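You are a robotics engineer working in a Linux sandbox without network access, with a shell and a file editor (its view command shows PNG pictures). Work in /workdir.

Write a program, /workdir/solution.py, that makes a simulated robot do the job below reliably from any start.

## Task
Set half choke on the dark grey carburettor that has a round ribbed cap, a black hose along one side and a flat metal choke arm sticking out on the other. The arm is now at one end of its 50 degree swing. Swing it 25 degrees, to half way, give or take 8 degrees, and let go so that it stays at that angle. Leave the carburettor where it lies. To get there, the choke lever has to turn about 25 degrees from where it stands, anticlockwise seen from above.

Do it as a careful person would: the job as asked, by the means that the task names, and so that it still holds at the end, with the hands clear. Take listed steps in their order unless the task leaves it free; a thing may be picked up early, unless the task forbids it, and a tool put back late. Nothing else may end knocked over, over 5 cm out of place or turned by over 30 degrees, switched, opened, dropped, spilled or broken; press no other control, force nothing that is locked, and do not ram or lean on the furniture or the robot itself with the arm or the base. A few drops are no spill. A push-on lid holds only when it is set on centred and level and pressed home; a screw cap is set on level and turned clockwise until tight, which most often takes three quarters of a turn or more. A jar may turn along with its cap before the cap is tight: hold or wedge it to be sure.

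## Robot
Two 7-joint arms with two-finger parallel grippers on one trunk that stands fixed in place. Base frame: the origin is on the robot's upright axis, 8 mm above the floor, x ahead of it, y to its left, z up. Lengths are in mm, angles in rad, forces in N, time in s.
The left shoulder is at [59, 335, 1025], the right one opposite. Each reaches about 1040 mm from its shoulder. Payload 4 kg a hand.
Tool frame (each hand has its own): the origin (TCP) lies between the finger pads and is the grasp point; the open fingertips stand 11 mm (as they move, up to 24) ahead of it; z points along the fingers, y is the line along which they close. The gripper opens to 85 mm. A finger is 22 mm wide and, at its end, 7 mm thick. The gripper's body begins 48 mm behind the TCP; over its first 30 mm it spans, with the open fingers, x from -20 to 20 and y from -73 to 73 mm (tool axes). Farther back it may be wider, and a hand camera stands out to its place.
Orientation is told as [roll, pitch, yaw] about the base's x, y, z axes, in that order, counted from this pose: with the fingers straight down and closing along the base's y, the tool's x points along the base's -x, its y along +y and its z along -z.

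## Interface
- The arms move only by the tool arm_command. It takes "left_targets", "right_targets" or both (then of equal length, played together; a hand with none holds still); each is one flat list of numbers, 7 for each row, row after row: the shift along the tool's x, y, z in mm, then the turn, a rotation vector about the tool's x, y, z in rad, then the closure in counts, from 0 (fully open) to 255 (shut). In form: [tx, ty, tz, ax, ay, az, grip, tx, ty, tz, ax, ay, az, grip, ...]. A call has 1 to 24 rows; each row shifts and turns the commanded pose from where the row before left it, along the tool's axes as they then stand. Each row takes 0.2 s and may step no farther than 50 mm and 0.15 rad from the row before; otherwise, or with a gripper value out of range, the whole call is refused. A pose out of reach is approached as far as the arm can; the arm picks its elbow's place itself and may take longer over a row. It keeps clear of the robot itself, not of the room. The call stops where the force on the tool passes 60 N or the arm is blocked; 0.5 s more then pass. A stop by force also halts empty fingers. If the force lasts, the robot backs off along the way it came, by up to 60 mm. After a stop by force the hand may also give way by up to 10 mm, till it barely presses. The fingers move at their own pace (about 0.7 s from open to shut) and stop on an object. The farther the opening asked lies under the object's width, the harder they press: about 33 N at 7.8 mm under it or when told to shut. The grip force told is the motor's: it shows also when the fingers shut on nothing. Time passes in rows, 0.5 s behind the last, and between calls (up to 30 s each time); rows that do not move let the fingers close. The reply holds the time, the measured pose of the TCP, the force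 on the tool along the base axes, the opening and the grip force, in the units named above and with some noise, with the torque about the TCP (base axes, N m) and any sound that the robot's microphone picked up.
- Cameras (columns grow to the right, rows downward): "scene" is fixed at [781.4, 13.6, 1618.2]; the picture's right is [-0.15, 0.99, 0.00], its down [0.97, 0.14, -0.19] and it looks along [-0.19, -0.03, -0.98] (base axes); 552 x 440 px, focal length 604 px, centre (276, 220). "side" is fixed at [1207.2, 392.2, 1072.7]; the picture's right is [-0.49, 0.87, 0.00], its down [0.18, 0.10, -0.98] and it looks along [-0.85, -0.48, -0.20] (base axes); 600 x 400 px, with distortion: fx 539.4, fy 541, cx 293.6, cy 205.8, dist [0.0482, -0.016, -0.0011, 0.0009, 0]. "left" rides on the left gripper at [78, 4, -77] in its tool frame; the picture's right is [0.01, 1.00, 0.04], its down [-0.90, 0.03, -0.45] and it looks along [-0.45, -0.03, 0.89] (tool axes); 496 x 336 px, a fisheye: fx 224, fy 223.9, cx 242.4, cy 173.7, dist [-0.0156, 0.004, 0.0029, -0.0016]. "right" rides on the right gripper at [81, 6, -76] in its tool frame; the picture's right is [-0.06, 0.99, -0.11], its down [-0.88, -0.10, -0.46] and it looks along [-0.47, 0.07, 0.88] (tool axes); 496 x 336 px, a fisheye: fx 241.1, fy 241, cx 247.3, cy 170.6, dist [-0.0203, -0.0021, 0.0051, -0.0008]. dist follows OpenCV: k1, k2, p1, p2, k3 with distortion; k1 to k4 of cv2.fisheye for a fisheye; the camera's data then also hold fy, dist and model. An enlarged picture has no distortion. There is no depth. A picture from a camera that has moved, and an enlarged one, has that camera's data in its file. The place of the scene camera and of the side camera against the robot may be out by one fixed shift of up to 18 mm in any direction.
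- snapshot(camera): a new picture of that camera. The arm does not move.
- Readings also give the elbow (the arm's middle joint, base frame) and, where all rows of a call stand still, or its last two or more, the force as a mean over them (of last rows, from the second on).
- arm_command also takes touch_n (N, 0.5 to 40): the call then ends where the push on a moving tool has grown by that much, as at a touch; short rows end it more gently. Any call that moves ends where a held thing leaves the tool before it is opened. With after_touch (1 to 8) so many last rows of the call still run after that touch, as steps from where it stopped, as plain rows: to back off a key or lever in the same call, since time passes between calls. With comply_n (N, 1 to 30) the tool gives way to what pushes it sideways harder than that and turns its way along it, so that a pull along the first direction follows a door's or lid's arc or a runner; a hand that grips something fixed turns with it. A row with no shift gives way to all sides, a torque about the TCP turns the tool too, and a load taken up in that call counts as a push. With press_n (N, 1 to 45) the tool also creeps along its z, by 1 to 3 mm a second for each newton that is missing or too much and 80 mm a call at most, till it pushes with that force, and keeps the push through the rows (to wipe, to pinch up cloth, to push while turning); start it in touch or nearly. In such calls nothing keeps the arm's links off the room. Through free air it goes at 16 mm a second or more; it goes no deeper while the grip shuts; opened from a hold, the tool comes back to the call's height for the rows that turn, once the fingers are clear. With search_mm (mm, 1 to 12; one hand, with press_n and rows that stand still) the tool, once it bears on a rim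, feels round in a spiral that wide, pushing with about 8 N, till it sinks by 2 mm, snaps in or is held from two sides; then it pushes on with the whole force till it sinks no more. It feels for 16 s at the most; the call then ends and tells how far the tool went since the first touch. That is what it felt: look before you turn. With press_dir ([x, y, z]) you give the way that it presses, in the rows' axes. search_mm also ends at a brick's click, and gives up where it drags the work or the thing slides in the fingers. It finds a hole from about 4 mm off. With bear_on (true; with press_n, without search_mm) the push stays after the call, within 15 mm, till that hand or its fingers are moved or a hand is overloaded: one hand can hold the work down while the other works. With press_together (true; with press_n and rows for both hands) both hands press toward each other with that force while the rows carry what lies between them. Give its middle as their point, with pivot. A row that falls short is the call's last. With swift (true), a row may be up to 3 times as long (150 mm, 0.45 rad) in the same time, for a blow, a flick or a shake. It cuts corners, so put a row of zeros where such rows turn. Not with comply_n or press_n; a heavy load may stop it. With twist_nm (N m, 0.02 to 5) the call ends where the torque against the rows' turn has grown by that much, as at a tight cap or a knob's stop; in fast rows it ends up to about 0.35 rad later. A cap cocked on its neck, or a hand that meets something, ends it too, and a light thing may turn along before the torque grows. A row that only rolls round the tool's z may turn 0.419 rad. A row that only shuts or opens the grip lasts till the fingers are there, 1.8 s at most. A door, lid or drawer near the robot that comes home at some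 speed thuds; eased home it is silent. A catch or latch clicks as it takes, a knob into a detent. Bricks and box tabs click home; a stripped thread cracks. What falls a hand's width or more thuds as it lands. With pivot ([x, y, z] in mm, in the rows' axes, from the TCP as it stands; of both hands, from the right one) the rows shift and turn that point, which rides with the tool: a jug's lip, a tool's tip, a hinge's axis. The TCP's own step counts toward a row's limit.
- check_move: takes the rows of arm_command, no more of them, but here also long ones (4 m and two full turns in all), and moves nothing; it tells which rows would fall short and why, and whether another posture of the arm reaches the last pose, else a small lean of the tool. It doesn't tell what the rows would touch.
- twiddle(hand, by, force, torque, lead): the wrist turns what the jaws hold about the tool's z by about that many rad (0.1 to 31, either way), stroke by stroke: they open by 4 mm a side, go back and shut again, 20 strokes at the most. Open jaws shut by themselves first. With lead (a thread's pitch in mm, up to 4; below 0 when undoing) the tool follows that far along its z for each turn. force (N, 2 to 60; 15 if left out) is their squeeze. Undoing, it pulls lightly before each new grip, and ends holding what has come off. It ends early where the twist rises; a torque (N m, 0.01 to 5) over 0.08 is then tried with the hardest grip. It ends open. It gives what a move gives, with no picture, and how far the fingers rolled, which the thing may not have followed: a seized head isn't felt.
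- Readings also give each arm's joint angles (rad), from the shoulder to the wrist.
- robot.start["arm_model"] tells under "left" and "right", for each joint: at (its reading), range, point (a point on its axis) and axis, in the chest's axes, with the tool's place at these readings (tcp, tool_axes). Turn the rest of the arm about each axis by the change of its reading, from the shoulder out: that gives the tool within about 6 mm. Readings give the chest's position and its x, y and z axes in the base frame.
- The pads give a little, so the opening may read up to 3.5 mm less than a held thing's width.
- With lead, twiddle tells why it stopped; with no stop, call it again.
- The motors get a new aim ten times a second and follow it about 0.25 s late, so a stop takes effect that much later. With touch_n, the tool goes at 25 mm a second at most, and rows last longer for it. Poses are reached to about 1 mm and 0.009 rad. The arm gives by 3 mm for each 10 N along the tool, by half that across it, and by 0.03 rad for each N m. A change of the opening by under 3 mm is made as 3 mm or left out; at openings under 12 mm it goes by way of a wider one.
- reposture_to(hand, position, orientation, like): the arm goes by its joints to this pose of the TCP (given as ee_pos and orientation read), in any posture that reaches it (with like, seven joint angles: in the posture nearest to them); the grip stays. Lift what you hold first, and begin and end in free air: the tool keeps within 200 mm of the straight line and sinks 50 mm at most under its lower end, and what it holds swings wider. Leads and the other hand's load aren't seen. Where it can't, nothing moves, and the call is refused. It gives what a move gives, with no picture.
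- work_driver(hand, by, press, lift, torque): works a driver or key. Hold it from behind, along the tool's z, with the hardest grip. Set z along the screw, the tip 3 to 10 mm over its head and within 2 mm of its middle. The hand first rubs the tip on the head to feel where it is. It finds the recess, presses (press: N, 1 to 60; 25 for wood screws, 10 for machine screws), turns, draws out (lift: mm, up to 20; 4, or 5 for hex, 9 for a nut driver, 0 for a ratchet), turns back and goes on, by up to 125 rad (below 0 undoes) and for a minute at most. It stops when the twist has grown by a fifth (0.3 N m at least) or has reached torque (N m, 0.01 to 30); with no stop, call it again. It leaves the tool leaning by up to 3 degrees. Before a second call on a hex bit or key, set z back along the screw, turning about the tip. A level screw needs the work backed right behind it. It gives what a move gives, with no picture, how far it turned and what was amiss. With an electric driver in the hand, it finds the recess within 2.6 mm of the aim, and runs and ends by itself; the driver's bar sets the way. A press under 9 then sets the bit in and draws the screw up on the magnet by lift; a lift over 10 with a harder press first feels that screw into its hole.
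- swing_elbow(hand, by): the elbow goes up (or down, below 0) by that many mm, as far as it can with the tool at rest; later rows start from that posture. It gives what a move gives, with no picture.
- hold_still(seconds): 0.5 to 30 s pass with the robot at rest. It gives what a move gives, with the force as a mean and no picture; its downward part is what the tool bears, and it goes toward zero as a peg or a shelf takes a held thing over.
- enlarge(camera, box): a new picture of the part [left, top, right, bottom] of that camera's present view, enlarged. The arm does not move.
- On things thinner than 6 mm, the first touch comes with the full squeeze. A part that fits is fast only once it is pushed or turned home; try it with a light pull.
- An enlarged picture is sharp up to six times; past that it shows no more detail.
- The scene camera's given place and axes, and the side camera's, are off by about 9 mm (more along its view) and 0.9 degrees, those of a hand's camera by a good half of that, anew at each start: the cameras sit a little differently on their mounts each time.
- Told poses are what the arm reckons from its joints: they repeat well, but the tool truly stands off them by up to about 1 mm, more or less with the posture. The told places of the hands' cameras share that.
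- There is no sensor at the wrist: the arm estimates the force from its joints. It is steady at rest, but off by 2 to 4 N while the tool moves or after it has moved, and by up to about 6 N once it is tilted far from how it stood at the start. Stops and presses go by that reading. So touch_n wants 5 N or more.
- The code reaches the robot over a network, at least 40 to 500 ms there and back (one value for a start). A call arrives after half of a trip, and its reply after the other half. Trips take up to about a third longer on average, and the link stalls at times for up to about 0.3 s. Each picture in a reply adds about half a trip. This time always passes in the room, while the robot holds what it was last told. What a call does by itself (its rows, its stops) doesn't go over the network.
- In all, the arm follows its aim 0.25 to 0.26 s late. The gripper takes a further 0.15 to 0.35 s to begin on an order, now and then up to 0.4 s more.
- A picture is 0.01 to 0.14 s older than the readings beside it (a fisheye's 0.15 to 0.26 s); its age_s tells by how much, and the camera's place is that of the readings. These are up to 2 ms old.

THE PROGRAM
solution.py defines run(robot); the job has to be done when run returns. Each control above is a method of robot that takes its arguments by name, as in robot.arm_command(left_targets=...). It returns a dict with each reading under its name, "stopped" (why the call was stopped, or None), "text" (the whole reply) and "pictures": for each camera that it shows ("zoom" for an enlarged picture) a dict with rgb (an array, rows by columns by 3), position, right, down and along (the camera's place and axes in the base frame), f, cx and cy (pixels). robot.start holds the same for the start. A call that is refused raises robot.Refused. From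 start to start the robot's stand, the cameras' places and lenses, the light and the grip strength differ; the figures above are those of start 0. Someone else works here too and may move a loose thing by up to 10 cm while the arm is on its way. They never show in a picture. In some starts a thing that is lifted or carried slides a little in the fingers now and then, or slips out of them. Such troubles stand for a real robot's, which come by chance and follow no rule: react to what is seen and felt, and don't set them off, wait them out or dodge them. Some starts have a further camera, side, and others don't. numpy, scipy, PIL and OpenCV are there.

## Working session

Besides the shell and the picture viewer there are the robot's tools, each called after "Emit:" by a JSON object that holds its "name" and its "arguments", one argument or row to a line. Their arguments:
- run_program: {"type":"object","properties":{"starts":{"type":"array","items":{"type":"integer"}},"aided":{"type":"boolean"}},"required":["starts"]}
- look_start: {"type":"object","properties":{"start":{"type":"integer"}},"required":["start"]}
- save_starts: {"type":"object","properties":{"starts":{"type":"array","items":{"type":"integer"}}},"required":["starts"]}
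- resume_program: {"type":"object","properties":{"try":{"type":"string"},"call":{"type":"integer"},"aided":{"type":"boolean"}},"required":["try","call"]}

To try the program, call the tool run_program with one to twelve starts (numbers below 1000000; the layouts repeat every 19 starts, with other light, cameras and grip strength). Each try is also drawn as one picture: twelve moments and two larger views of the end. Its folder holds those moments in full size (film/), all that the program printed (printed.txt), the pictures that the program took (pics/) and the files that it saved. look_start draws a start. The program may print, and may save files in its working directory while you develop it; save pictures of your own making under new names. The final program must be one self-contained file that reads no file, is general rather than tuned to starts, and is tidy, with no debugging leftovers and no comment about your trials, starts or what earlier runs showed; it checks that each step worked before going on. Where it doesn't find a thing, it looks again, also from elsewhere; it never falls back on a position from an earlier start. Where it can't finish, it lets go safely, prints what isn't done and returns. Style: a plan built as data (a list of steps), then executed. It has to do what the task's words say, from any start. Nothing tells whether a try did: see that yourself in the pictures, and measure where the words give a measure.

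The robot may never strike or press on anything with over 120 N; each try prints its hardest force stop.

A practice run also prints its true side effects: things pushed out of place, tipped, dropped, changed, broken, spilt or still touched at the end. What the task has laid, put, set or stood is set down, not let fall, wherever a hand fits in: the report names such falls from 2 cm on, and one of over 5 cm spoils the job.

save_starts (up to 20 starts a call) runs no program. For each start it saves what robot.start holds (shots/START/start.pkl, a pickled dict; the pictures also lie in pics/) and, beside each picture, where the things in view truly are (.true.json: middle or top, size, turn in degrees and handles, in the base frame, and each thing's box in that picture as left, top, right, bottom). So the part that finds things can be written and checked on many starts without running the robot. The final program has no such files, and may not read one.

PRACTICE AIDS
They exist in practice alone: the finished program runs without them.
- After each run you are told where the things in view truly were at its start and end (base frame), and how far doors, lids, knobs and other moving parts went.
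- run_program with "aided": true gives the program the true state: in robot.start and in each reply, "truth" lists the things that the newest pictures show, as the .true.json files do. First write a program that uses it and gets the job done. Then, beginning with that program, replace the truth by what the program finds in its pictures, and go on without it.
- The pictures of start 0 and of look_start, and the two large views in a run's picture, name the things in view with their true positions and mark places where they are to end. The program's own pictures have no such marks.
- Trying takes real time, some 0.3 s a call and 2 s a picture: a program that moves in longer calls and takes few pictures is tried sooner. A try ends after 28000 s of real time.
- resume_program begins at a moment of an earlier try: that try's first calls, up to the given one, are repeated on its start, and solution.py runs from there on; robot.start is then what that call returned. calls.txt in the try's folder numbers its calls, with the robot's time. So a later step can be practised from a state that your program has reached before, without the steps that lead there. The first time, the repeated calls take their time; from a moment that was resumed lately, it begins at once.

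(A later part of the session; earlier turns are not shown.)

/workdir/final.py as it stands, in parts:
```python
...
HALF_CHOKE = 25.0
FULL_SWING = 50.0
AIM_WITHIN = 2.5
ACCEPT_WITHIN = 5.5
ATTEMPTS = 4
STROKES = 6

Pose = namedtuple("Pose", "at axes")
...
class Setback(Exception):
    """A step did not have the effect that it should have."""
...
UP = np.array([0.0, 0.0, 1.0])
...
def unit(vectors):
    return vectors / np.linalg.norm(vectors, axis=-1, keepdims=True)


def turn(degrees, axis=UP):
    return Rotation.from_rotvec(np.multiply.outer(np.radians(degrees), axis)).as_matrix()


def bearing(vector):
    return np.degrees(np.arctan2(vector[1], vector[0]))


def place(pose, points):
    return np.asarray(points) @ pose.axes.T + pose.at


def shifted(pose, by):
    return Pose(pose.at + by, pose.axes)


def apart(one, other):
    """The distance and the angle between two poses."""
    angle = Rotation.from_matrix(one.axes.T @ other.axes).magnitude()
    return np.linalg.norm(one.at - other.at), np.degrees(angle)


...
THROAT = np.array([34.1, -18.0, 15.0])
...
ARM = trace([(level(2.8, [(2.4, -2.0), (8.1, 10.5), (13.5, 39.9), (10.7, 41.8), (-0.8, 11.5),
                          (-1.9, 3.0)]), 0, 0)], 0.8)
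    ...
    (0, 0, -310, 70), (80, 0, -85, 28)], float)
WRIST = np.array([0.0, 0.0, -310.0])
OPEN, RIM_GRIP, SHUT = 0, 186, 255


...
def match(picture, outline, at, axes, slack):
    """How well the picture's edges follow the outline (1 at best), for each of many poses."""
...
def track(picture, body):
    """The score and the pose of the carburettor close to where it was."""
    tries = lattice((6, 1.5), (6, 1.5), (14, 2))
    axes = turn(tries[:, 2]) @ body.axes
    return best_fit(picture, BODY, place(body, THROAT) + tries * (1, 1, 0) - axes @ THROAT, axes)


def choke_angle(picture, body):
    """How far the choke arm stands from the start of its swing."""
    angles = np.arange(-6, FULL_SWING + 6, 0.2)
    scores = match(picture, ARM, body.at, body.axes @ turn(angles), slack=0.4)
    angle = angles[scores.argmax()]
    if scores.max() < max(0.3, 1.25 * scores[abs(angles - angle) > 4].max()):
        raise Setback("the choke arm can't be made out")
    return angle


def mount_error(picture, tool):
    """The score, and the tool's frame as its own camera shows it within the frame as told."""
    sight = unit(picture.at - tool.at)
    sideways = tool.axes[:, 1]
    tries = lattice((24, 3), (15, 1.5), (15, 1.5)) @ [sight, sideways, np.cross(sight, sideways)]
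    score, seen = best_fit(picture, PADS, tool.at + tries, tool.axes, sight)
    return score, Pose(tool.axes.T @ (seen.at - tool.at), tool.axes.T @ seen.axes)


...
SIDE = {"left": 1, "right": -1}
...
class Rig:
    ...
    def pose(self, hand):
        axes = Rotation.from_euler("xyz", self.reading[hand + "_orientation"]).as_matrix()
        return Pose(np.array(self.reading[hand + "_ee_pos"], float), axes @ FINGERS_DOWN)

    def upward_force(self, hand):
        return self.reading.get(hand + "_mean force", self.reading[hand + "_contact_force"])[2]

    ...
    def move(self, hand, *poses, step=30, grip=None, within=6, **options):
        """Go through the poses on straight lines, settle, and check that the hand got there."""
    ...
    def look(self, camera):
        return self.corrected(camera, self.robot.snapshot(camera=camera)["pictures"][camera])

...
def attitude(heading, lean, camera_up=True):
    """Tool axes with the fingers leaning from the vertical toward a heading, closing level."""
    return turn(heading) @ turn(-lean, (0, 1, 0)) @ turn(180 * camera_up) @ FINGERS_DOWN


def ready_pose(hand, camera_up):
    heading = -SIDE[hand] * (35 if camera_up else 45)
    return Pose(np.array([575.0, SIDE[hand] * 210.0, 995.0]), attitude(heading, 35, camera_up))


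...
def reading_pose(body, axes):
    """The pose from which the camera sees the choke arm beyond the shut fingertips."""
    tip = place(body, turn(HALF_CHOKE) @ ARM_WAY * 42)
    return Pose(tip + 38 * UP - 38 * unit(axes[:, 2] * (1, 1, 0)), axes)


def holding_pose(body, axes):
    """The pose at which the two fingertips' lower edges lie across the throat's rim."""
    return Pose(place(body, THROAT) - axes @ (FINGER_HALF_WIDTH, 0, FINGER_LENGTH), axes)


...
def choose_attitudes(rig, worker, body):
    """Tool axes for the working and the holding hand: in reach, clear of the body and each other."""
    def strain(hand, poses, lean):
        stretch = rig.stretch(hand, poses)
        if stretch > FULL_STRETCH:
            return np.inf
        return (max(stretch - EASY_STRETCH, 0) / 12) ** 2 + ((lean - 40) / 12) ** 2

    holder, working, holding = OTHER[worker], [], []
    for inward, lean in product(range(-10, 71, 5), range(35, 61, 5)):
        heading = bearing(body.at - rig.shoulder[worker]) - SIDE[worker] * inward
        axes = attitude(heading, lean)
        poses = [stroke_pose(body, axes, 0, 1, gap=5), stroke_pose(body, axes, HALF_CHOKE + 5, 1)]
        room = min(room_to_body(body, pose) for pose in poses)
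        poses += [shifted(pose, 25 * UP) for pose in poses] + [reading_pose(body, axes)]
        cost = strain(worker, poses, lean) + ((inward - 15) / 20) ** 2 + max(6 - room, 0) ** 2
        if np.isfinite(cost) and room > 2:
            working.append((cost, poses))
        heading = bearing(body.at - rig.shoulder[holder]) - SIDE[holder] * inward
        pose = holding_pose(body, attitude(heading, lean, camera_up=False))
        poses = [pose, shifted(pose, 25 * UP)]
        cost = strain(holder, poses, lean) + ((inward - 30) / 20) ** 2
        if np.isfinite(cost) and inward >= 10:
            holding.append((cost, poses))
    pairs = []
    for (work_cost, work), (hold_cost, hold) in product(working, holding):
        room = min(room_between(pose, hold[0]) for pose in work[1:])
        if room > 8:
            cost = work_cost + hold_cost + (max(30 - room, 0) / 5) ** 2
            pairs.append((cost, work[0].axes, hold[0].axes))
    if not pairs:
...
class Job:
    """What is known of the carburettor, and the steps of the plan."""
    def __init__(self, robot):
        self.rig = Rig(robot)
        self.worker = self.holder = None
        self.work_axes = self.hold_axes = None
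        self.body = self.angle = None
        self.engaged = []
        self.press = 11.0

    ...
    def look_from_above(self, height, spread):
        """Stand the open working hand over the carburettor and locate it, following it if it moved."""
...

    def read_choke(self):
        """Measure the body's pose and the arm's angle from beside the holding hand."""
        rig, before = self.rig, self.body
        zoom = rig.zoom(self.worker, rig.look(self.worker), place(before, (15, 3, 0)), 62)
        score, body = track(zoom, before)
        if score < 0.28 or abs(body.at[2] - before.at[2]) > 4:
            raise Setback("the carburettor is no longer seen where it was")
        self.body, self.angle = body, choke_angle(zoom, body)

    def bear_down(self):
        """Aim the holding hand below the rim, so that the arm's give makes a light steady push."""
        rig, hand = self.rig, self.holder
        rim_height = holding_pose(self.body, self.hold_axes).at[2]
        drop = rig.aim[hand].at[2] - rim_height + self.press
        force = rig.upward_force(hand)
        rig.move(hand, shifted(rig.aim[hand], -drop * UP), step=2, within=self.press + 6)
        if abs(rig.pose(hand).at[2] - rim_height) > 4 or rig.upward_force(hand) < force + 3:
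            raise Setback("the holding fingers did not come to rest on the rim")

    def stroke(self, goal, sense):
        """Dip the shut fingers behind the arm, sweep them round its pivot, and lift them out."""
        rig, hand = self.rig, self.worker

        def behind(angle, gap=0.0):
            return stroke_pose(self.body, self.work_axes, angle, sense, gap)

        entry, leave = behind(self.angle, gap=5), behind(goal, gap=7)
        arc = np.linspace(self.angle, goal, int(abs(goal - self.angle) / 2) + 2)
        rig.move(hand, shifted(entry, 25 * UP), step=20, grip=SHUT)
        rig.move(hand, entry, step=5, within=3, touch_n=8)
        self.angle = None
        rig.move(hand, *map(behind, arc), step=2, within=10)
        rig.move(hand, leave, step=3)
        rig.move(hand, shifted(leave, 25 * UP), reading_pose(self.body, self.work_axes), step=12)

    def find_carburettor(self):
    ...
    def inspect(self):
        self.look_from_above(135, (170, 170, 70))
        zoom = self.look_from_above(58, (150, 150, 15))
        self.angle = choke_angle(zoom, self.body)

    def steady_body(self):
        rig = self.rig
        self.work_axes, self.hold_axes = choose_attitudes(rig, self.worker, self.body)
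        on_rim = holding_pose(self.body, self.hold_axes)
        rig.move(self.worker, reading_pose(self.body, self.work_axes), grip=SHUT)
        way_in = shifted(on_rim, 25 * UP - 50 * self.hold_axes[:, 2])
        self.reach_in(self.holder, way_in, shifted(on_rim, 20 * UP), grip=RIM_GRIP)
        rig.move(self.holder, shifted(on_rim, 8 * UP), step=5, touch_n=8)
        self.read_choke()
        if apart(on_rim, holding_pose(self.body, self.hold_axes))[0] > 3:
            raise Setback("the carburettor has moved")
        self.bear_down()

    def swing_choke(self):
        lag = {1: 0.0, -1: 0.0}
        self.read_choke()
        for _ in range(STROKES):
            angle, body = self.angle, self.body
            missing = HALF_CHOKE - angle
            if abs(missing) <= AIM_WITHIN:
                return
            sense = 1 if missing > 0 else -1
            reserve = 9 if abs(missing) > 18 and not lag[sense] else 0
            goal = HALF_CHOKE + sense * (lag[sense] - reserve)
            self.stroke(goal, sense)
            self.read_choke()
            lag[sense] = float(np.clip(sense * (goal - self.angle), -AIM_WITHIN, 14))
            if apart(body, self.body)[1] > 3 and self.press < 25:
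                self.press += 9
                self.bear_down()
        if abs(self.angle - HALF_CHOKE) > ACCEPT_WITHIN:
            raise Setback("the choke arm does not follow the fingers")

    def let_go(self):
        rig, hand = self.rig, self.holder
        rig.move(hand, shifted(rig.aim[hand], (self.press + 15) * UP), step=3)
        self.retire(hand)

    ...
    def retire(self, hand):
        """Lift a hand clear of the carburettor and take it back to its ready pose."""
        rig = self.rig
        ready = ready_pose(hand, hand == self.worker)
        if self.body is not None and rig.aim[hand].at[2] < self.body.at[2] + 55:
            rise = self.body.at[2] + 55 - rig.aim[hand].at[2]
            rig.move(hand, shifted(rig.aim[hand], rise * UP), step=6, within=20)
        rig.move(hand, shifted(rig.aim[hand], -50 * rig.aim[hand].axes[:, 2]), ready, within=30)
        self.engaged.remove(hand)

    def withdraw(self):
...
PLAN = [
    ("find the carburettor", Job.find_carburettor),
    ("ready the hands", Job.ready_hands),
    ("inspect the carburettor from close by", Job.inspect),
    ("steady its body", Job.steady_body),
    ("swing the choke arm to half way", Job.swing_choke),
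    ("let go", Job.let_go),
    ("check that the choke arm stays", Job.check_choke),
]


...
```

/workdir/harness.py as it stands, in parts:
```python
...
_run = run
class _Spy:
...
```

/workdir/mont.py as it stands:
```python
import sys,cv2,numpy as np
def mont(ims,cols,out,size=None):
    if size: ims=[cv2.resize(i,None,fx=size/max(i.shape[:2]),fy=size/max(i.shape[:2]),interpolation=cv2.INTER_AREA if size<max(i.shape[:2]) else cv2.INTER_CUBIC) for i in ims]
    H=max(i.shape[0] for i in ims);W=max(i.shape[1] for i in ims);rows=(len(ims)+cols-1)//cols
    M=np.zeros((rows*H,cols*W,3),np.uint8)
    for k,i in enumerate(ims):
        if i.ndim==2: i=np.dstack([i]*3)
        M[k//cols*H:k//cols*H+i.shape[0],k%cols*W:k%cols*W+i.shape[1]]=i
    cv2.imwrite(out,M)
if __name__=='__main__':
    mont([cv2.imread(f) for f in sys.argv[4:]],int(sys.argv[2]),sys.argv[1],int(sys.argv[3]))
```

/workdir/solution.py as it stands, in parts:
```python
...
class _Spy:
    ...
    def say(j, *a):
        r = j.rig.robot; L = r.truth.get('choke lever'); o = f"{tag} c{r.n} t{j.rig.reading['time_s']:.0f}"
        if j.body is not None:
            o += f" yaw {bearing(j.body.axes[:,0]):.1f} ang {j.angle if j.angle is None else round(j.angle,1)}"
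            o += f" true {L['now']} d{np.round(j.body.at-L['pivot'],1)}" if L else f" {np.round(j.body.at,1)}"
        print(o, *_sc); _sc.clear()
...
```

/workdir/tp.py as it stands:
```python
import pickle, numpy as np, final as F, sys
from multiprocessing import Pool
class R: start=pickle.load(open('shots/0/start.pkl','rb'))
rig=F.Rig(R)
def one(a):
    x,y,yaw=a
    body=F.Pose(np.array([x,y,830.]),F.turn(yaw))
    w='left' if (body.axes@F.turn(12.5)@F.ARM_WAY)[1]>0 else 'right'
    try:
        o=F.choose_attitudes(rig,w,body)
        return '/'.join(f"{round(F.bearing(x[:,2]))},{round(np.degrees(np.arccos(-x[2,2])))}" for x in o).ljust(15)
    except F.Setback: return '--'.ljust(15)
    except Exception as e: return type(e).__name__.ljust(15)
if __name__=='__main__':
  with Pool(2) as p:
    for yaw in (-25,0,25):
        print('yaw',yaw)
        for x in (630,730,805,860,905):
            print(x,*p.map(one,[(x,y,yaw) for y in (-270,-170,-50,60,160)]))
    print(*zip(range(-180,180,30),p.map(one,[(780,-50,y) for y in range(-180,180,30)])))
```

```bash
cd /workdir && python3 - <<'E'
s=open('final.py').read()
def rep(a,b):
    global s
    assert s.count(a)==1,a
    s=s.replace(a,b)
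rep("max(0.3, 1.25 * scores","max(0.4, 1.5 * scores")
rep("score < 0.28 or","score < 0.24 or")
rep("return Pose(tip + 38 * UP - 38 * unit(axes[:, 2] * (1, 1, 0)), axes)","return Pose(tip - axes @ BEYOND_FINGERS, axes)")
rep("WRIST = np.array([0.0, 0.0, -310.0])\n","WRIST = np.array([0.0, 0.0, -310.0])\nBEYOND_FINGERS = np.array([-12.0, 0.0, 76.0])\n")
rep("product(range(-10, 71, 5), range(35, 61, 5))","product(range(-10, 71, 5), range(35, 71, 5))")
rep("if np.isfinite(cost) and inward >= 10:","if np.isfinite(cost) and inward >= 0 and lean <= 60:")
open('final.py','w').write(s)
E
OMP_NUM_THREADS=1 python3 tp.py; cat final.py harness.py > solution.py
```

```text
yaw -25
630 -82,50/67,55    -81,50/71,55    -74,45/82,55    -71,45/85,55    -67,45/91,55   
730 -67,55/71,55    -72,50/74,55    -75,50/78,55    -67,45/86,55    -70,45/81,55   
805 -44,55/65,60    -49,50/67,60    -57,45/71,60    -65,45/73,60    -63,45/69,60   
860 --              -37,55/62,60    -46,50/60,60    -44,45/61,60    -47,45/52,60   
905 --              --              -34,55/54,60    -38,50/50,60    -37,45/45,60   
yaw 0
630 -87,55/67,50    -81,50/76,50    -74,50/82,55    -66,50/90,55    -57,50/96,55   
730 -72,60/71,55    -77,50/74,55    -70,50/83,55    -67,50/81,55    -60,50/81,60   
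805 -59,65/65,60    -64,60/67,55    -67,55/71,60    -70,55/68,60    -68,55/64,60   
860 -37,65/55,60    -52,60/57,60    -56,60/60,60    -59,60/56,60    -57,60/47,60   
905 --              -41,65/51,60    -49,60/49,60    -48,55/45,60    -52,60/35,60   
yaw 25
630 -77,55/72,50    -76,55/76,50    -74,55/82,50    -66,50/95,50    -57,50/96,55   
730 -77,60/66,50    -77,55/74,50    -70,55/83,50    -67,55/81,55    -65,55/76,55   
805 -64,70/60,50    -69,60/67,55    -72,55/66,55    -70,55/68,60    -68,60/59,60   
860 -47,70/55,60    -57,65/57,60    -61,60/55,55    -64,65/51,60    -62,65/42,60   
905 --              -46,70/46,60    -54,70/44,60    -53,65/40,60    --             
(-180, '67,55/-83,50   ') (-150, '72,55/-68,55   ') (-120, '77,55/-43,60   ') (-90, '--             ') (-60, '-58,40/52,60   ') (-30, '-63,45/77,60   ') (0, '-73,55/72,55   ') (30, '-73,55/72,55   ') (60, '-43,60/77,60   ') (90, '-18,70/72,35   ') (120, '57,55/-83,60   ') (150, '62,55/-83,55   ')
```

```bash
cd /workdir && cat > faults.py <<'E'

def _truth_body(r):
    r.snapshot(camera='scene'); r.snapshot(camera='left')
    L = r.truth['choke lever']; P = np.array(L['pivot']); T = np.array(r.truth['choke plate']['pivot'])
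    return Pose(P, turn(bearing(T - P) - bearing(THROAT)))
def _relocate(r, rig, to, dyaw):
    b = _truth_body(r); T = place(b, THROAT); T2 = np.array([*to, T[2]])
    def gp(T, h):
        A = attitude(h, 55, False); return Pose(T + (0, 0, 8) - turn(h) @ (8, 0, 0), A)
    h0 = (bearing(T - rig.shoulder['right']) + bearing(T2 - rig.shoulder['right'])) / 2 + 15 - dyaw / 2
    a, c = gp(T, h0), gp(T2, h0 + dyaw)
    rig.move('right', shifted(a, 50 * UP), grip=110); rig.move('right', a, step=8)
    rig.move('right', a, grip=255); rig.move('right', shifted(a, 4 * UP), shifted(c, 4 * UP), c, step=8, within=12)
    rig.move('right', c, grip=110); rig.move('right', shifted(c, 50 * UP), step=10); rig.move('right', ready_pose('right', False))
    b = _truth_body(r); print('relocated', b.at, round(bearing(b.axes[:, 0])))
def _after(name, fn):
    i = [k for k, (n, f) in enumerate(PLAN) if f.__name__ == name][0]; done = []
    def once(j):
        if not done: done.append(1); fn(j)
    PLAN.insert(i + 1, ('inject', once))
def _shift(d):
    def f(j): j.body = shifted(j.body, d)
    return f
def run(robot):
    r = _Spy(robot); P = r.truth['choke lever']['pivot']; print('pivot', P)
    SCEN(r, round(P[0]), round(P[1]))
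    _run(r)
E
cat > scen.py <<'E'
def SCEN(r,x,y):
    if y<-80:   # blind scene camera, belief off after inspect
        f=Job.locate
        Job.locate=lambda j,c,*a: None if c=='scene' else f(j,c,*a)
        _after('inspect',_shift(np.array([-25,20,0.])))
    elif y<-30: # really moved far away, after the scene look
        _after('ready_hands',lambda j:_relocate(r,j.rig,(x+34+85,y-18-50),-10))
    elif y<0:   # overshoot
        f=Job.stroke;n=[]
        def g(j,goal,s): n.append(1); f(j,38 if len(n)==1 else goal,s)
        Job.stroke=g
        _after('find_carburettor',_shift(np.array([60,-80,0.])))
    else:       # belief far off after inspect
        _after('inspect',_shift(np.array([-30,-90,0.])))
E
cat final.py harness.py faults.py scen.py > solution.py
```

```text
(no output)
```

Emit:
{"name": "run_program", "arguments": {
  "starts": [1,4,0,8],
  "aided": true
}}

```text
start 1: the program ran to its end; ended at 132 s after 67 calls; force stops 0; side effects: none; picture: runs/012_start1/film.png
truly, at the start (base frame, mm): choke lever middle [808.0, -89.0, 846.0], turned to 0.0 degrees (shut 0.0, open 50.0); ribbed carburettor cap middle [771.0, -123.0, 820.0], turned -94.0 degrees; idle screw middle [793.0, -153.0, 828.0], turned to 0.0 degrees (shut 0.0, open 720.0); choke plate middle [833.0, -130.0, 845.0], turned to 0.0 degrees (shut 0.0, open 85.0); slide in the throat middle [823.0, -128.0, 820.0], slid to 0.0 (shut 0.0, open 1.0); lever-choke carburettor middle [827.0, -125.0, 824.0], turned -94.0 degrees; wire brush middle [887.0, 261.0, 809.0], turned -110.0 degrees
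truly, at the end (base frame, mm): choke lever middle [798.0, -88.0, 846.0], turned to 27.4 degrees (shut 0.0, open 50.0); ribbed carburettor cap middle [771.0, -123.0, 820.0], turned -94.0 degrees; idle screw middle [793.0, -153.0, 829.0], turned to 0.0 degrees (shut 0.0, open 720.0); choke plate middle [833.0, -130.0, 845.0], turned to 46.5 degrees (shut 0.0, open 85.0); slide in the throat middle [823.0, -128.0, 820.0], slid to 0.0 (shut 0.0, open 1.0); lever-choke carburettor middle [827.0, -125.0, 824.0], turned -94.0 degrees; wire brush middle [887.0, 261.0, 809.0], turned -110.0 degrees
truly, parts that move: choke lever turns from 0 (shut) to 50 (open) degrees: 0 at the start, 0 to 30.1 on the way, 27.4 at the end; idle screw turns from 0 (shut) to 720 (open) degrees: 0 at the start, 0 to 0 on the way, 0 at the end; choke plate turns from 0 (shut) to 85 (open) degrees: 0 at the start, 0 to 51.2 on the way, 46.5 at the end; slide in the throat slides from 0 (shut) to 1 (open) mm: 0 at the start, 0 to 0 on the way, 0 at the end
pivot [800.0, -109.0, 845.0]
look c11 t29 yaw -3.9 ang None true 0.0 d[ 0.1 -2.1 -0. ]
look c14 t33 yaw -4.0 ang None true 0.0 d[ 0.4 -0.9 -0.3]
 att [(-71, 50), (74, 55)] 0.6s
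read c19 t44 yaw -4.0 ang 0.0 true 0.0 d[-24.6  19.1  -0.3] A0.87/0.25 T0.12
Could not steady its body: the carburettor is no longer seen where it was
look c28 t61 yaw -3.9 ang 0.0 true 0.0 d[ 0.2 -2.1 -0.2]
look c31 t65 yaw -4.0 ang 0.0 true 0.0 d[ 0.3 -1.1 -0.4]
 att [(-66, 55), (72, 60)] 0.5s
read c36 t75 yaw -3.5 ang 0.6 true 0.0 d[-0.  -0.3  1.3] A0.86/0.25 T0.50 A0.80/0.27
 bear F 11.2 dz -1.2
read c39 t79 yaw -3.8 ang 0.8 true 0.0 d[ 0.1 -0.5 -0.4] T0.42 A0.80/0.28
 stroke 16.0 1
read c46 t92 yaw -3.8 ang 12.0 true 11.8 d[-0.1 -0.7 -0.3] T0.43 A0.66/0.20
 stroke 29.0 1
read c53 t105 yaw -3.6 ang 29.6 true 30.1 d[ 0.  -0.9 -0.5] T0.41 A0.68/0.15
 stroke 25.0 -1
read c60 t116 yaw -3.7 ang 27.0 true 27.4 d[-0.9 -0.8 -0.3] T0.42 A0.68/0.18
look c66 t127 yaw -4.0 ang 27.0 true 27.4 d[-0.7 -1.2 -0.2]
Half choke is set: the arm stands at 27.6 degrees.

start 4: the program ran to its end; ended at 127 s after 56 calls; force stops 0; side effects: slide carb was pushed out of place; picture: runs/012_start4/film.png
truly, at the start (base frame, mm): choke lever middle [799.0, -22.0, 828.0], turned to 0.0 degrees (shut 0.0, open 50.0); ribbed carburettor cap middle [765.0, -59.0, 802.0], turned -89.0 degrees; idle screw middle [789.0, -87.0, 810.0], turned to 0.0 degrees (shut 0.0, open 720.0); choke plate middle [827.0, -60.0, 827.0], turned to 0.0 degrees (shut 0.0, open 85.0); slide in the throat middle [817.0, -60.0, 802.0], slid to 0.0 (shut 0.0, open 1.0)
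truly, at the end (base frame, mm): choke lever middle [883.0, -67.0, 828.0], turned to 22.7 degrees (shut 0.0, open 50.0); ribbed carburettor cap middle [852.0, -99.0, 802.0], turned -99.0 degrees; idle screw middle [871.0, -131.0, 811.0], turned to 0.0 degrees (shut 0.0, open 720.0); choke plate middle [913.0, -111.0, 827.0], turned to 38.6 degrees (shut 0.0, open 85.0); slide in the throat middle [903.0, -109.0, 802.0], slid to 0.0 (shut 0.0, open 1.0); wire brush middle [902.0, 278.0, 791.0], turned -63.0 degrees; lever-choke carburettor middle [907.0, -106.0, 806.0], turned -99.0 degrees
truly, parts that move: choke lever turns from 0 (shut) to 50 (open) degrees: 0 at the start, 0 to 22.7 on the way, 22.7 at the end; idle screw turns from 0 (shut) to 720 (open) degrees: 0 at the start, 0 to 0 on the way, 0 at the end; choke plate turns from 0 (shut) to 85 (open) degrees: 0 at the start, 0 to 38.6 on the way, 38.6 at the end; slide in the throat slides from 0 (shut) to 1 (open) mm: 0 at the start, 0 to 0 on the way, 0 at the end
pivot [793.0, -43.0, 827.0]
relocated [882. -88. 827.] -9
look c24 t58 yaw -9.3 ang None true 0.0 d[ 0.8 -0.1  0.6]
look c27 t63 yaw -9.4 ang None true 0.0 d[0.3 0.  0.4]
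 att [(-47, 55), (57, 60)] 0.2s
read c32 t75 yaw -9.3 ang 0.8 true 0.0 d[-0.4  1.   1.3] A0.91/0.29 T0.50 A0.84/0.22
 bear F 9.38 dz -0.8
read c35 t79 yaw -9.3 ang 0.8 true 0.0 d[-0.   0.8  0.2] T0.48 A0.84/0.21
 stroke 16.0 1
read c42 t93 yaw -9.3 ang 13.4 true 12.5 d[-0.1  0.9  0.3] T0.49 A0.76/0.23
 stroke 27.6 1
read c49 t108 yaw -9.3 ang 23.6 true 22.7 d[0.5 0.7 0.4] T0.48 A0.66/0.17
look c55 t120 yaw -9.3 ang 23.6 true 22.7 d[ 0.4 -0.   0.4]
Half choke is set: the arm stands at 23.2 degrees.

start 0: the program ran to its end; ended at 115 s after 50 calls; force stops 0; side effects: none; picture: runs/012_start0/film.png
truly, at the start (base frame, mm): choke lever middle [809.0, -1.0, 830.0], turned to 0.0 degrees (shut 0.0, open 50.0); ribbed carburettor cap middle [777.0, -40.0, 804.0], turned -86.0 degrees; idle screw middle [804.0, -66.0, 812.0], turned to 0.0 degrees (shut 0.0, open 720.0); choke plate middle [840.0, -38.0, 829.0], turned to 0.0 degrees (shut 0.0, open 85.0); slide in the throat middle [830.0, -38.0, 804.0], slid to 0.0 (shut 0.0, open 1.0); lever-choke carburettor middle [833.0, -34.0, 808.0], turned -86.0 degrees; wire brush middle [893.0, 317.0, 792.0], turned -66.0 degrees
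truly, at the end (base frame, mm): choke lever middle [798.0, -1.0, 830.0], turned to 25.9 degrees (shut 0.0, open 50.0); ribbed carburettor cap middle [775.0, -40.0, 804.0], turned -86.0 degrees; idle screw middle [802.0, -66.0, 812.0], turned to 0.0 degrees (shut 0.0, open 720.0); choke plate middle [838.0, -38.0, 829.0], turned to 44.1 degrees (shut 0.0, open 85.0); slide in the throat middle [828.0, -38.0, 804.0], slid to 0.0 (shut 0.0, open 1.0); lever-choke carburettor middle [831.0, -34.0, 808.0], turned -86.0 degrees; wire brush middle [893.0, 317.0, 792.0], turned -66.0 degrees
truly, parts that move: choke lever turns from 0 (shut) to 50 (open) degrees: 0 at the start, 0 to 37.2 on the way, 25.9 at the end; idle screw turns from 0 (shut) to 720 (open) degrees: 0 at the start, 0 to 0 on the way, 0 at the end; choke plate turns from 0 (shut) to 85 (open) degrees: 0 at the start, 0 to 63.2 on the way, 44.1 at the end; slide in the throat slides from 0 (shut) to 1 (open) mm: 0 at the start, 0 to 0 on the way, 0 at the end
pivot [805.0, -22.0, 829.0]
look c12 t29 yaw 4.2 ang None true 0.0 d[ 56.7 -88.8  23.6]
Could not inspect the carburettor from close by: the hand camera does not show the carburettor where it was
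look c18 t44 yaw 4.4 ang None true 0.0 d[-0.2  0.4 -0.3]
look c21 t49 yaw 4.4 ang None true 0.0 d[-0.2  0.5 -0.7]
 att [(-71, 55), (68, 55)] 0.5s
read c26 t62 yaw 4.6 ang 0.4 true 0.0 d[-0.3  1.6 -0.5] A0.85/0.28 T0.53 A0.81/0.27
 bear F 14.04 dz 0.2
read c29 t66 yaw 4.6 ang 0.6 true 0.0 d[-0.1  1.5 -0.5] T0.46 A0.81/0.25
 stroke 38 1
read c36 t82 yaw 4.7 ang 37.0 true 37.2 d[-0.2  1.4 -0.7] T0.45 A0.68/0.16
 stroke 25.0 -1
read c43 t96 yaw 4.6 ang 26.2 true 25.9 d[-0.3  1.5 -0.6] T0.46 A0.77/0.15
look c49 t109 yaw 4.1 ang 26.2 true 25.9 d[-0.   0.3 -0.6]
Half choke is set: the arm stands at 26.2 degrees.

start 8: the program ran to its end; ended at 113 s after 58 calls; force stops 0; side effects: none; picture: runs/012_start8/film.png
truly, at the start (base frame, mm): choke lever middle [759.0, 41.0, 827.0], turned to 0.0 degrees (shut 0.0, open 50.0); idle screw middle [750.0, -24.0, 810.0], turned to 0.0 degrees (shut 0.0, open 720.0); ribbed carburettor cap middle [725.0, 4.0, 802.0], turned -89.0 degrees; choke plate middle [788.0, 3.0, 827.0], turned to 0.0 degrees (shut 0.0, open 85.0); slide in the throat middle [778.0, 3.0, 802.0], slid to 0.0 (shut 0.0, open 1.0); lever-choke carburettor middle [781.0, 7.0, 806.0], turned -89.0 degrees
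truly, at the end (base frame, mm): choke lever middle [750.0, 41.0, 827.0], turned to 24.9 degrees (shut 0.0, open 50.0); idle screw middle [750.0, -24.0, 810.0], turned to 0.0 degrees (shut 0.0, open 720.0); ribbed carburettor cap middle [725.0, 4.0, 802.0], turned -89.0 degrees; choke plate middle [788.0, 3.0, 827.0], turned to 42.4 degrees (shut 0.0, open 85.0); slide in the throat middle [778.0, 3.0, 802.0], slid to 0.0 (shut 0.0, open 1.0); lever-choke carburettor middle [781.0, 7.0, 806.0], turned -89.0 degrees; wire brush middle [859.0, 412.0, 790.0], turned -79.0 degrees
truly, parts that move: choke lever turns from 0 (shut) to 50 (open) degrees: 0 at the start, 0 to 24.9 on the way, 24.9 at the end; idle screw turns from 0 (shut) to 720 (open) degrees: 0 at the start, 0 to 0 on the way, 0 at the end; choke plate turns from 0 (shut) to 85 (open) degrees: 0 at the start, 0 to 42.4 on the way, 42.4 at the end; slide in the throat slides from 0 (shut) to 1 (open) mm: 0 at the start, 0 to 0 on the way, 0 at the end
pivot [753.0, 20.0, 827.0]
look c10 t26 yaw 0.6 ang None true 0.0 d[-0.1  0.1 -0.8]
look c13 t30 yaw 0.6 ang None true 0.0 d[-0.5 -0.1 -0.7]
 att [(-71, 50), (82, 55)] 0.8s
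read c18 t41 yaw 0.6 ang 0.0 true 0.0 d[-30.5 -90.1  -0.7] A0.87/0.28 T0.05
Could not steady its body: the carburettor is no longer seen where it was
look c26 t56 yaw 0.6 ang 0.0 true 0.0 d[-0.3  0.  -0.7]
look c29 t60 yaw 0.6 ang 0.0 true 0.0 d[-0.3 -0.1 -0.9]
 att [(-70, 50), (77, 55)] 0.6s
read c34 t70 yaw 0.9 ang 0.6 true 0.0 d[-0.2  0.7  0.3] A0.86/0.29 T0.51 A0.80/0.21
 bear F 12.69 dz -0.4
read c37 t74 yaw 0.8 ang 0.6 true 0.0 d[-0.2  0.7  0.3] T0.45 A0.81/0.21
 stroke 16.0 1
read c44 t86 yaw 0.9 ang 15.6 true 15.0 d[-0.1  0.7  0.3] T0.45 A0.78/0.17
 stroke 25.4 1
read c51 t98 yaw 0.9 ang 25.4 true 24.9 d[-0.2  0.7  0.4] T0.45 A0.75/0.16
look c57 t109 yaw 0.6 ang 25.4 true 24.9 d[-0.2 -0.5 -1. ]
Half choke is set: the arm stands at 25.6 degrees.
```

```bash
cd /workdir && ls runs/012_start0/pics/*.png | head -14; python3 mont.py my/m.png 3 500 $(ls runs/012_start0/pics/*.png | sed -n 9,11p) $(ls runs/012_start1/pics/*zoom.png | tail -4 | head -3)
```

```text
runs/012_start0/pics/000_left.png
runs/012_start0/pics/000_right.png
runs/012_start0/pics/000_scene.png
runs/012_start0/pics/000_side.png
runs/012_start0/pics/001_scene.png
runs/012_start0/pics/002_zoom.png
runs/012_start0/pics/008_left.png
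runs/012_start0/pics/009_zoom.png
runs/012_start0/pics/012_left.png
runs/012_start0/pics/013_zoom.png
runs/012_start0/pics/014_zoom.png
runs/012_start0/pics/015_zoom.png
runs/012_start0/pics/018_scene.png
runs/012_start0/pics/019_zoom.png
```

View /workdir/my/m.png

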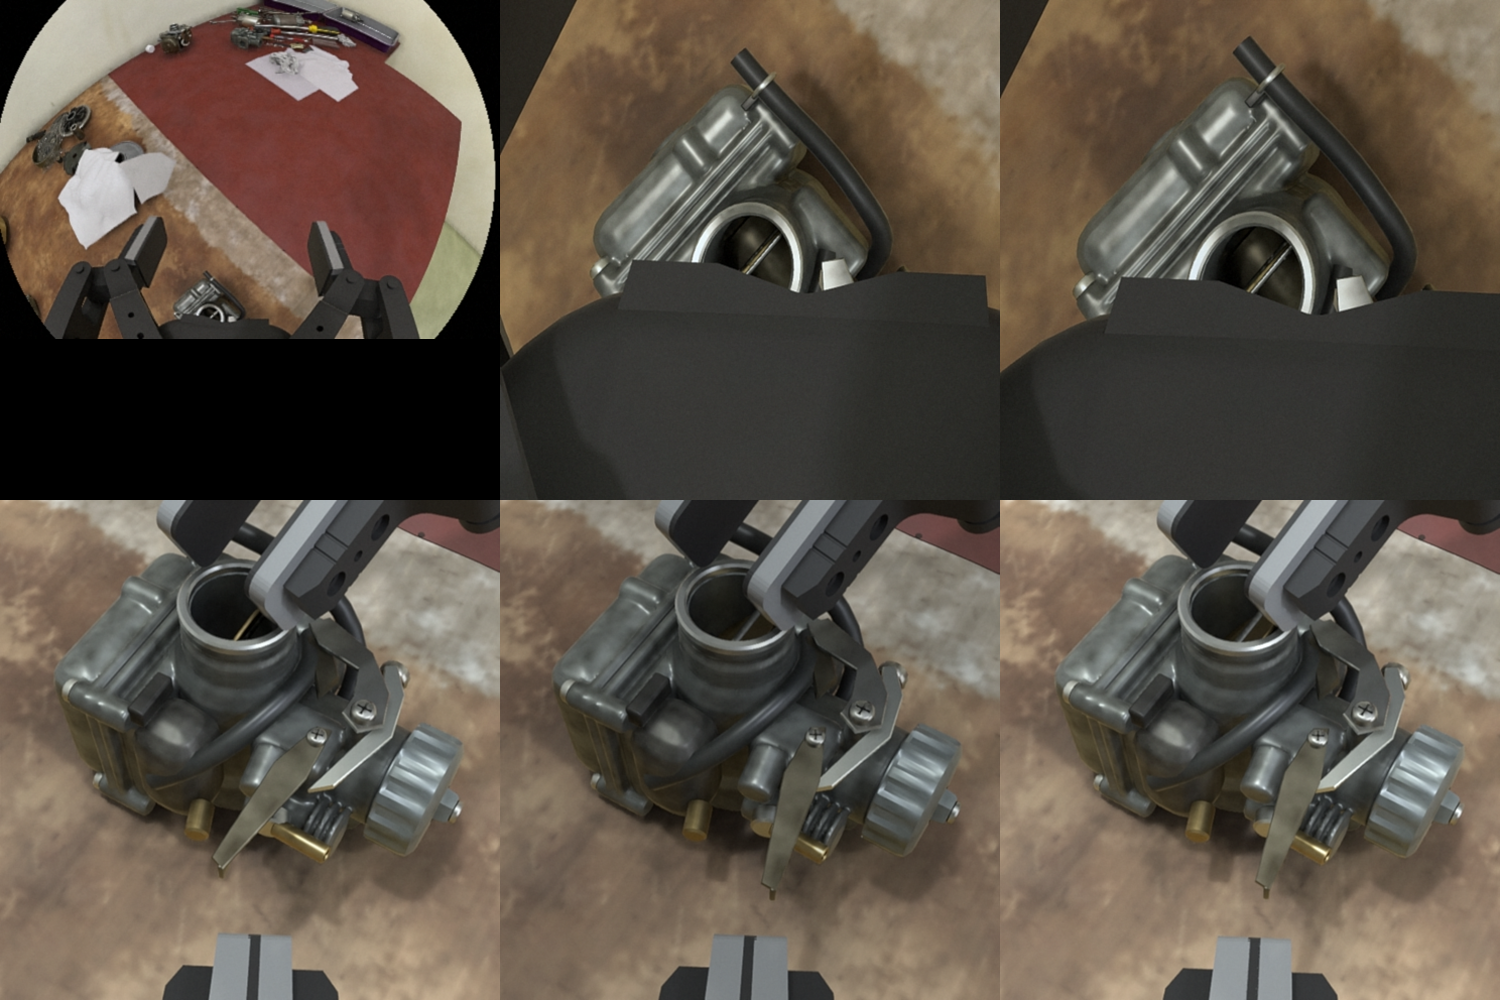

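```bash
cd /workdir && cp final.py final_v1.py && python3 - <<'E'
s=open('final.py').read()
def rep(a,b):
    global s
    assert s.count(a)==1,a
    s=s.replace(a,b)
def between(a,b,new):
    global s
    i=s.index(a); j=s.index(b,i) if b else len(s)
    s=s[:i]+new+s[j:]
rep("(6, 1.5), (6, 1.5), (14, 2))","(6, 1.5), (6, 1.5), (20, 2))")
between('def choke_angle','def mount_error','''def choke_angle(picture, body):
    """How far the choke arm stands from the start of its swing, or None if it isn't clearly seen."""
    angles = np.arange(-6, FULL_SWING + 6, 0.2)
    scores = match(picture, ARM, body.at, body.axes @ turn(angles), slack=0.4)
    angle = angles[scores.argmax()]
    rival = scores[abs(angles - angle) > 4].max()
    return angle if scores.max() > max(0.38, 1.5 * rival) else None


''')
between('    def read_choke','    def bear_down','''    def read_free_choke(self):
        """Measure the body's pose and the arm's angle from above, with no hand on the carburettor."""
        for height in (58, 90):
            zoom = self.look_from_above(height, (150, 150, 15))
            self.angle = choke_angle(zoom, self.body)
            if self.angle is not None:
                return
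        raise Setback("the choke arm can't be made out")

    def read_held_choke(self):
        """Measure the body's pose and the arm's angle from beside the holding hand."""
        rig, hand, before = self.rig, self.worker, self.body
        for rise in (0, 35):
            rig.move(hand, shifted(reading_pose(before, self.work_axes), rise * UP), step=15)
            zoom = rig.zoom(hand, rig.look(hand), place(before, (15, 3, 0)), 62)
            score, body = track(zoom, before)
            if score > 0.24 and abs(body.at[2] - before.at[2]) < 4:
                self.body, self.angle = body, choke_angle(zoom, body)
                if self.angle is not None:
                    return
        raise Setback("the carburettor and its choke arm are no longer seen where they were")

''')
rep("        rig.move(hand, shifted(leave, 25 * UP), reading_pose(self.body, self.work_axes), step=12)\n","        rig.move(hand, shifted(leave, 25 * UP), step=12)\n")
rep('''        zoom = self.look_from_above(58, (150, 150, 15))
        self.angle = choke_angle(zoom, self.body)

    def steady''','''        self.read_free_choke()

    def steady''')
rep('''step=5, touch_n=8)
        self.read_choke()''','''step=5, touch_n=8)
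        self.read_held_choke()''')
between('    def swing_choke','    def let_go','''    def swing_choke(self):
        """Stroke the arm toward half way, allowing for how far it lagged behind the last stroke."""
        lag = {1: 0.0, -1: 0.0}
        self.read_held_choke()
        for _ in range(STROKES):
            if abs(self.angle - HALF_CHOKE) <= AIM_WITHIN:
                return
            before = self.body
            sense = 1 if self.angle < HALF_CHOKE else -1
            goal = HALF_CHOKE + sense * lag[sense]
            self.stroke(goal, sense)
            self.read_held_choke()
            lag[sense] = np.clip(sense * (goal - self.angle), -AIM_WITHIN, 14)
            body_turned = apart(before, self.body)[1] > 3
            if body_turned and self.press < FIRM_PRESS:
                self.press, lag[sense] = FIRM_PRESS, 0.0
                self.bear_down()
        if abs(self.angle - HALF_CHOKE) > ACCEPT_WITHIN:
            raise Setback("the choke arm does not follow the fingers")

''')
rep("self.press = 11.0","self.press = LIGHT_PRESS")
rep("STROKES = 6\n","STROKES = 5\nLIGHT_PRESS, FIRM_PRESS = 13.0, 27.0\n")
rep('''        zoom = self.look_from_above(58, (150, 150, 15))
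        self.angle = choke_angle(zoom, self.body)
        if abs(self.angle - HALF_CHOKE) > ACCEPT_WITHIN:
            raise Setback("the choke arm did not stay at half way")
''','''        self.read_free_choke()
        if abs(self.angle - HALF_CHOKE) > ACCEPT_WITHIN:
            raise Setback("the choke arm did not stay at half way")

    def clear_hands(self):
        self.withdraw()
        if self.engaged:
            raise Setback("a hand is still near the carburettor")
''')
rep('''ready, within=30)
''','''ready, within=30)
        rig.aim[hand] = rig.pose(hand)
''')
rep('''Job.check_choke),
''','''Job.check_choke),
    ("take the hands clear", Job.clear_hands),
''')
between('def run(robot)',None,'''def run(robot):
    job = Job(robot)
    for _ in range(ATTEMPTS):
        try:
            for name, step in PLAN:
                step(job)
        except Exception as trouble:
            print(f"Could not {name}: {trouble}")
            job.withdraw()
        else:
            print(f"Half choke is set: the arm stands at {job.angle:.1f} degrees.")
            return
    seen = "its angle is not known" if job.angle is None else f"last seen at {job.angle:.1f} degrees"
    print(f"Not done: the choke arm is not confirmed at half way ({seen}).")
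''')
open('final.py','w').write(s)
E
cat > harness.py <<'E'


# ======== practice harness
_run = run
_log = []
class _Spy:
    def __init__(s, r):
        s._r = r; s.start = r.start; s.Refused = r.Refused; s.truth = {}; s.note(r.start); s.margin = 9; s.F = 0
    def note(s, r):
        t = r.get('truth')
        if t:
            if isinstance(t, dict): t = t.get('things', t)
            for th in t: s.truth[th['name']] = th
    def __getattr__(s, n):
        f = getattr(s._r, n)
        def g(**k):
            try: r = f(**k)
            except s.Refused as e: print('REFUSED', n, e); raise
            s.note(r)
            if n == 'arm_command':
                for h in SIDE:
                    q = np.array(r[h + '_joint angles']); R = np.array(s.start['arm_model'][h]['range'])
                    s.margin = min(s.margin, (q - R[:, 0]).min(), (R[:, 1] - q).min())
            return r
        return g
def _wrap(cls, name, say):
    f = getattr(cls, name)
    def g(self, *a, **k):
        try: return f(self, *a, **k)
        finally: _log.append(say(self, *a))
    setattr(cls, name, g)
def _state(j, *a): return f"y{bearing(j.body.axes[:,0]):.1f} a={j.angle if j.angle is None else round(j.angle,1)};"
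_wrap(Job, 'read_free_choke', _state)
_wrap(Job, 'read_held_choke', _state)
_wrap(Job, 'stroke', lambda j, g, s: f'S{g:.0f}')
_wrap(Job, 'bear_down', lambda j: f"F{j.rig.upward_force(j.holder):.0f} dz{j.rig.pose(j.holder).at[2] - holding_pose(j.body, j.hold_axes).at[2]:.1f}")
_ca = choose_attitudes
def choose_attitudes(*a):
    o = _ca(*a); _log.append('/'.join(f"{bearing(x[:, 2]):.0f},{np.degrees(np.arccos(-x[2, 2])):.0f}" for x in o)); return o
_T = [9]; _A = [9]
_tr = track
def track(*a):
    o = _tr(*a); _T.append(o[0]); return o
_ch = choke_angle
def choke_angle(picture, body):
    _A.append(match(picture, ARM, body.at, body.axes @ turn(np.arange(-6, 56, 0.2)), slack=0.4).max())
    return _ch(picture, body)
def _go(r):
    _run(r); print(*_log, f"T{min(_T):.2f} A{min(_A):.2f} joint margin {r.margin:.2f}")
def run(robot): _go(_Spy(robot))
E
sed -i 's/    _run(r)/    _go(r)/' faults.py
cat final.py harness.py > solution.py; python3 -c "import solution"
```

```text
(no output)
```

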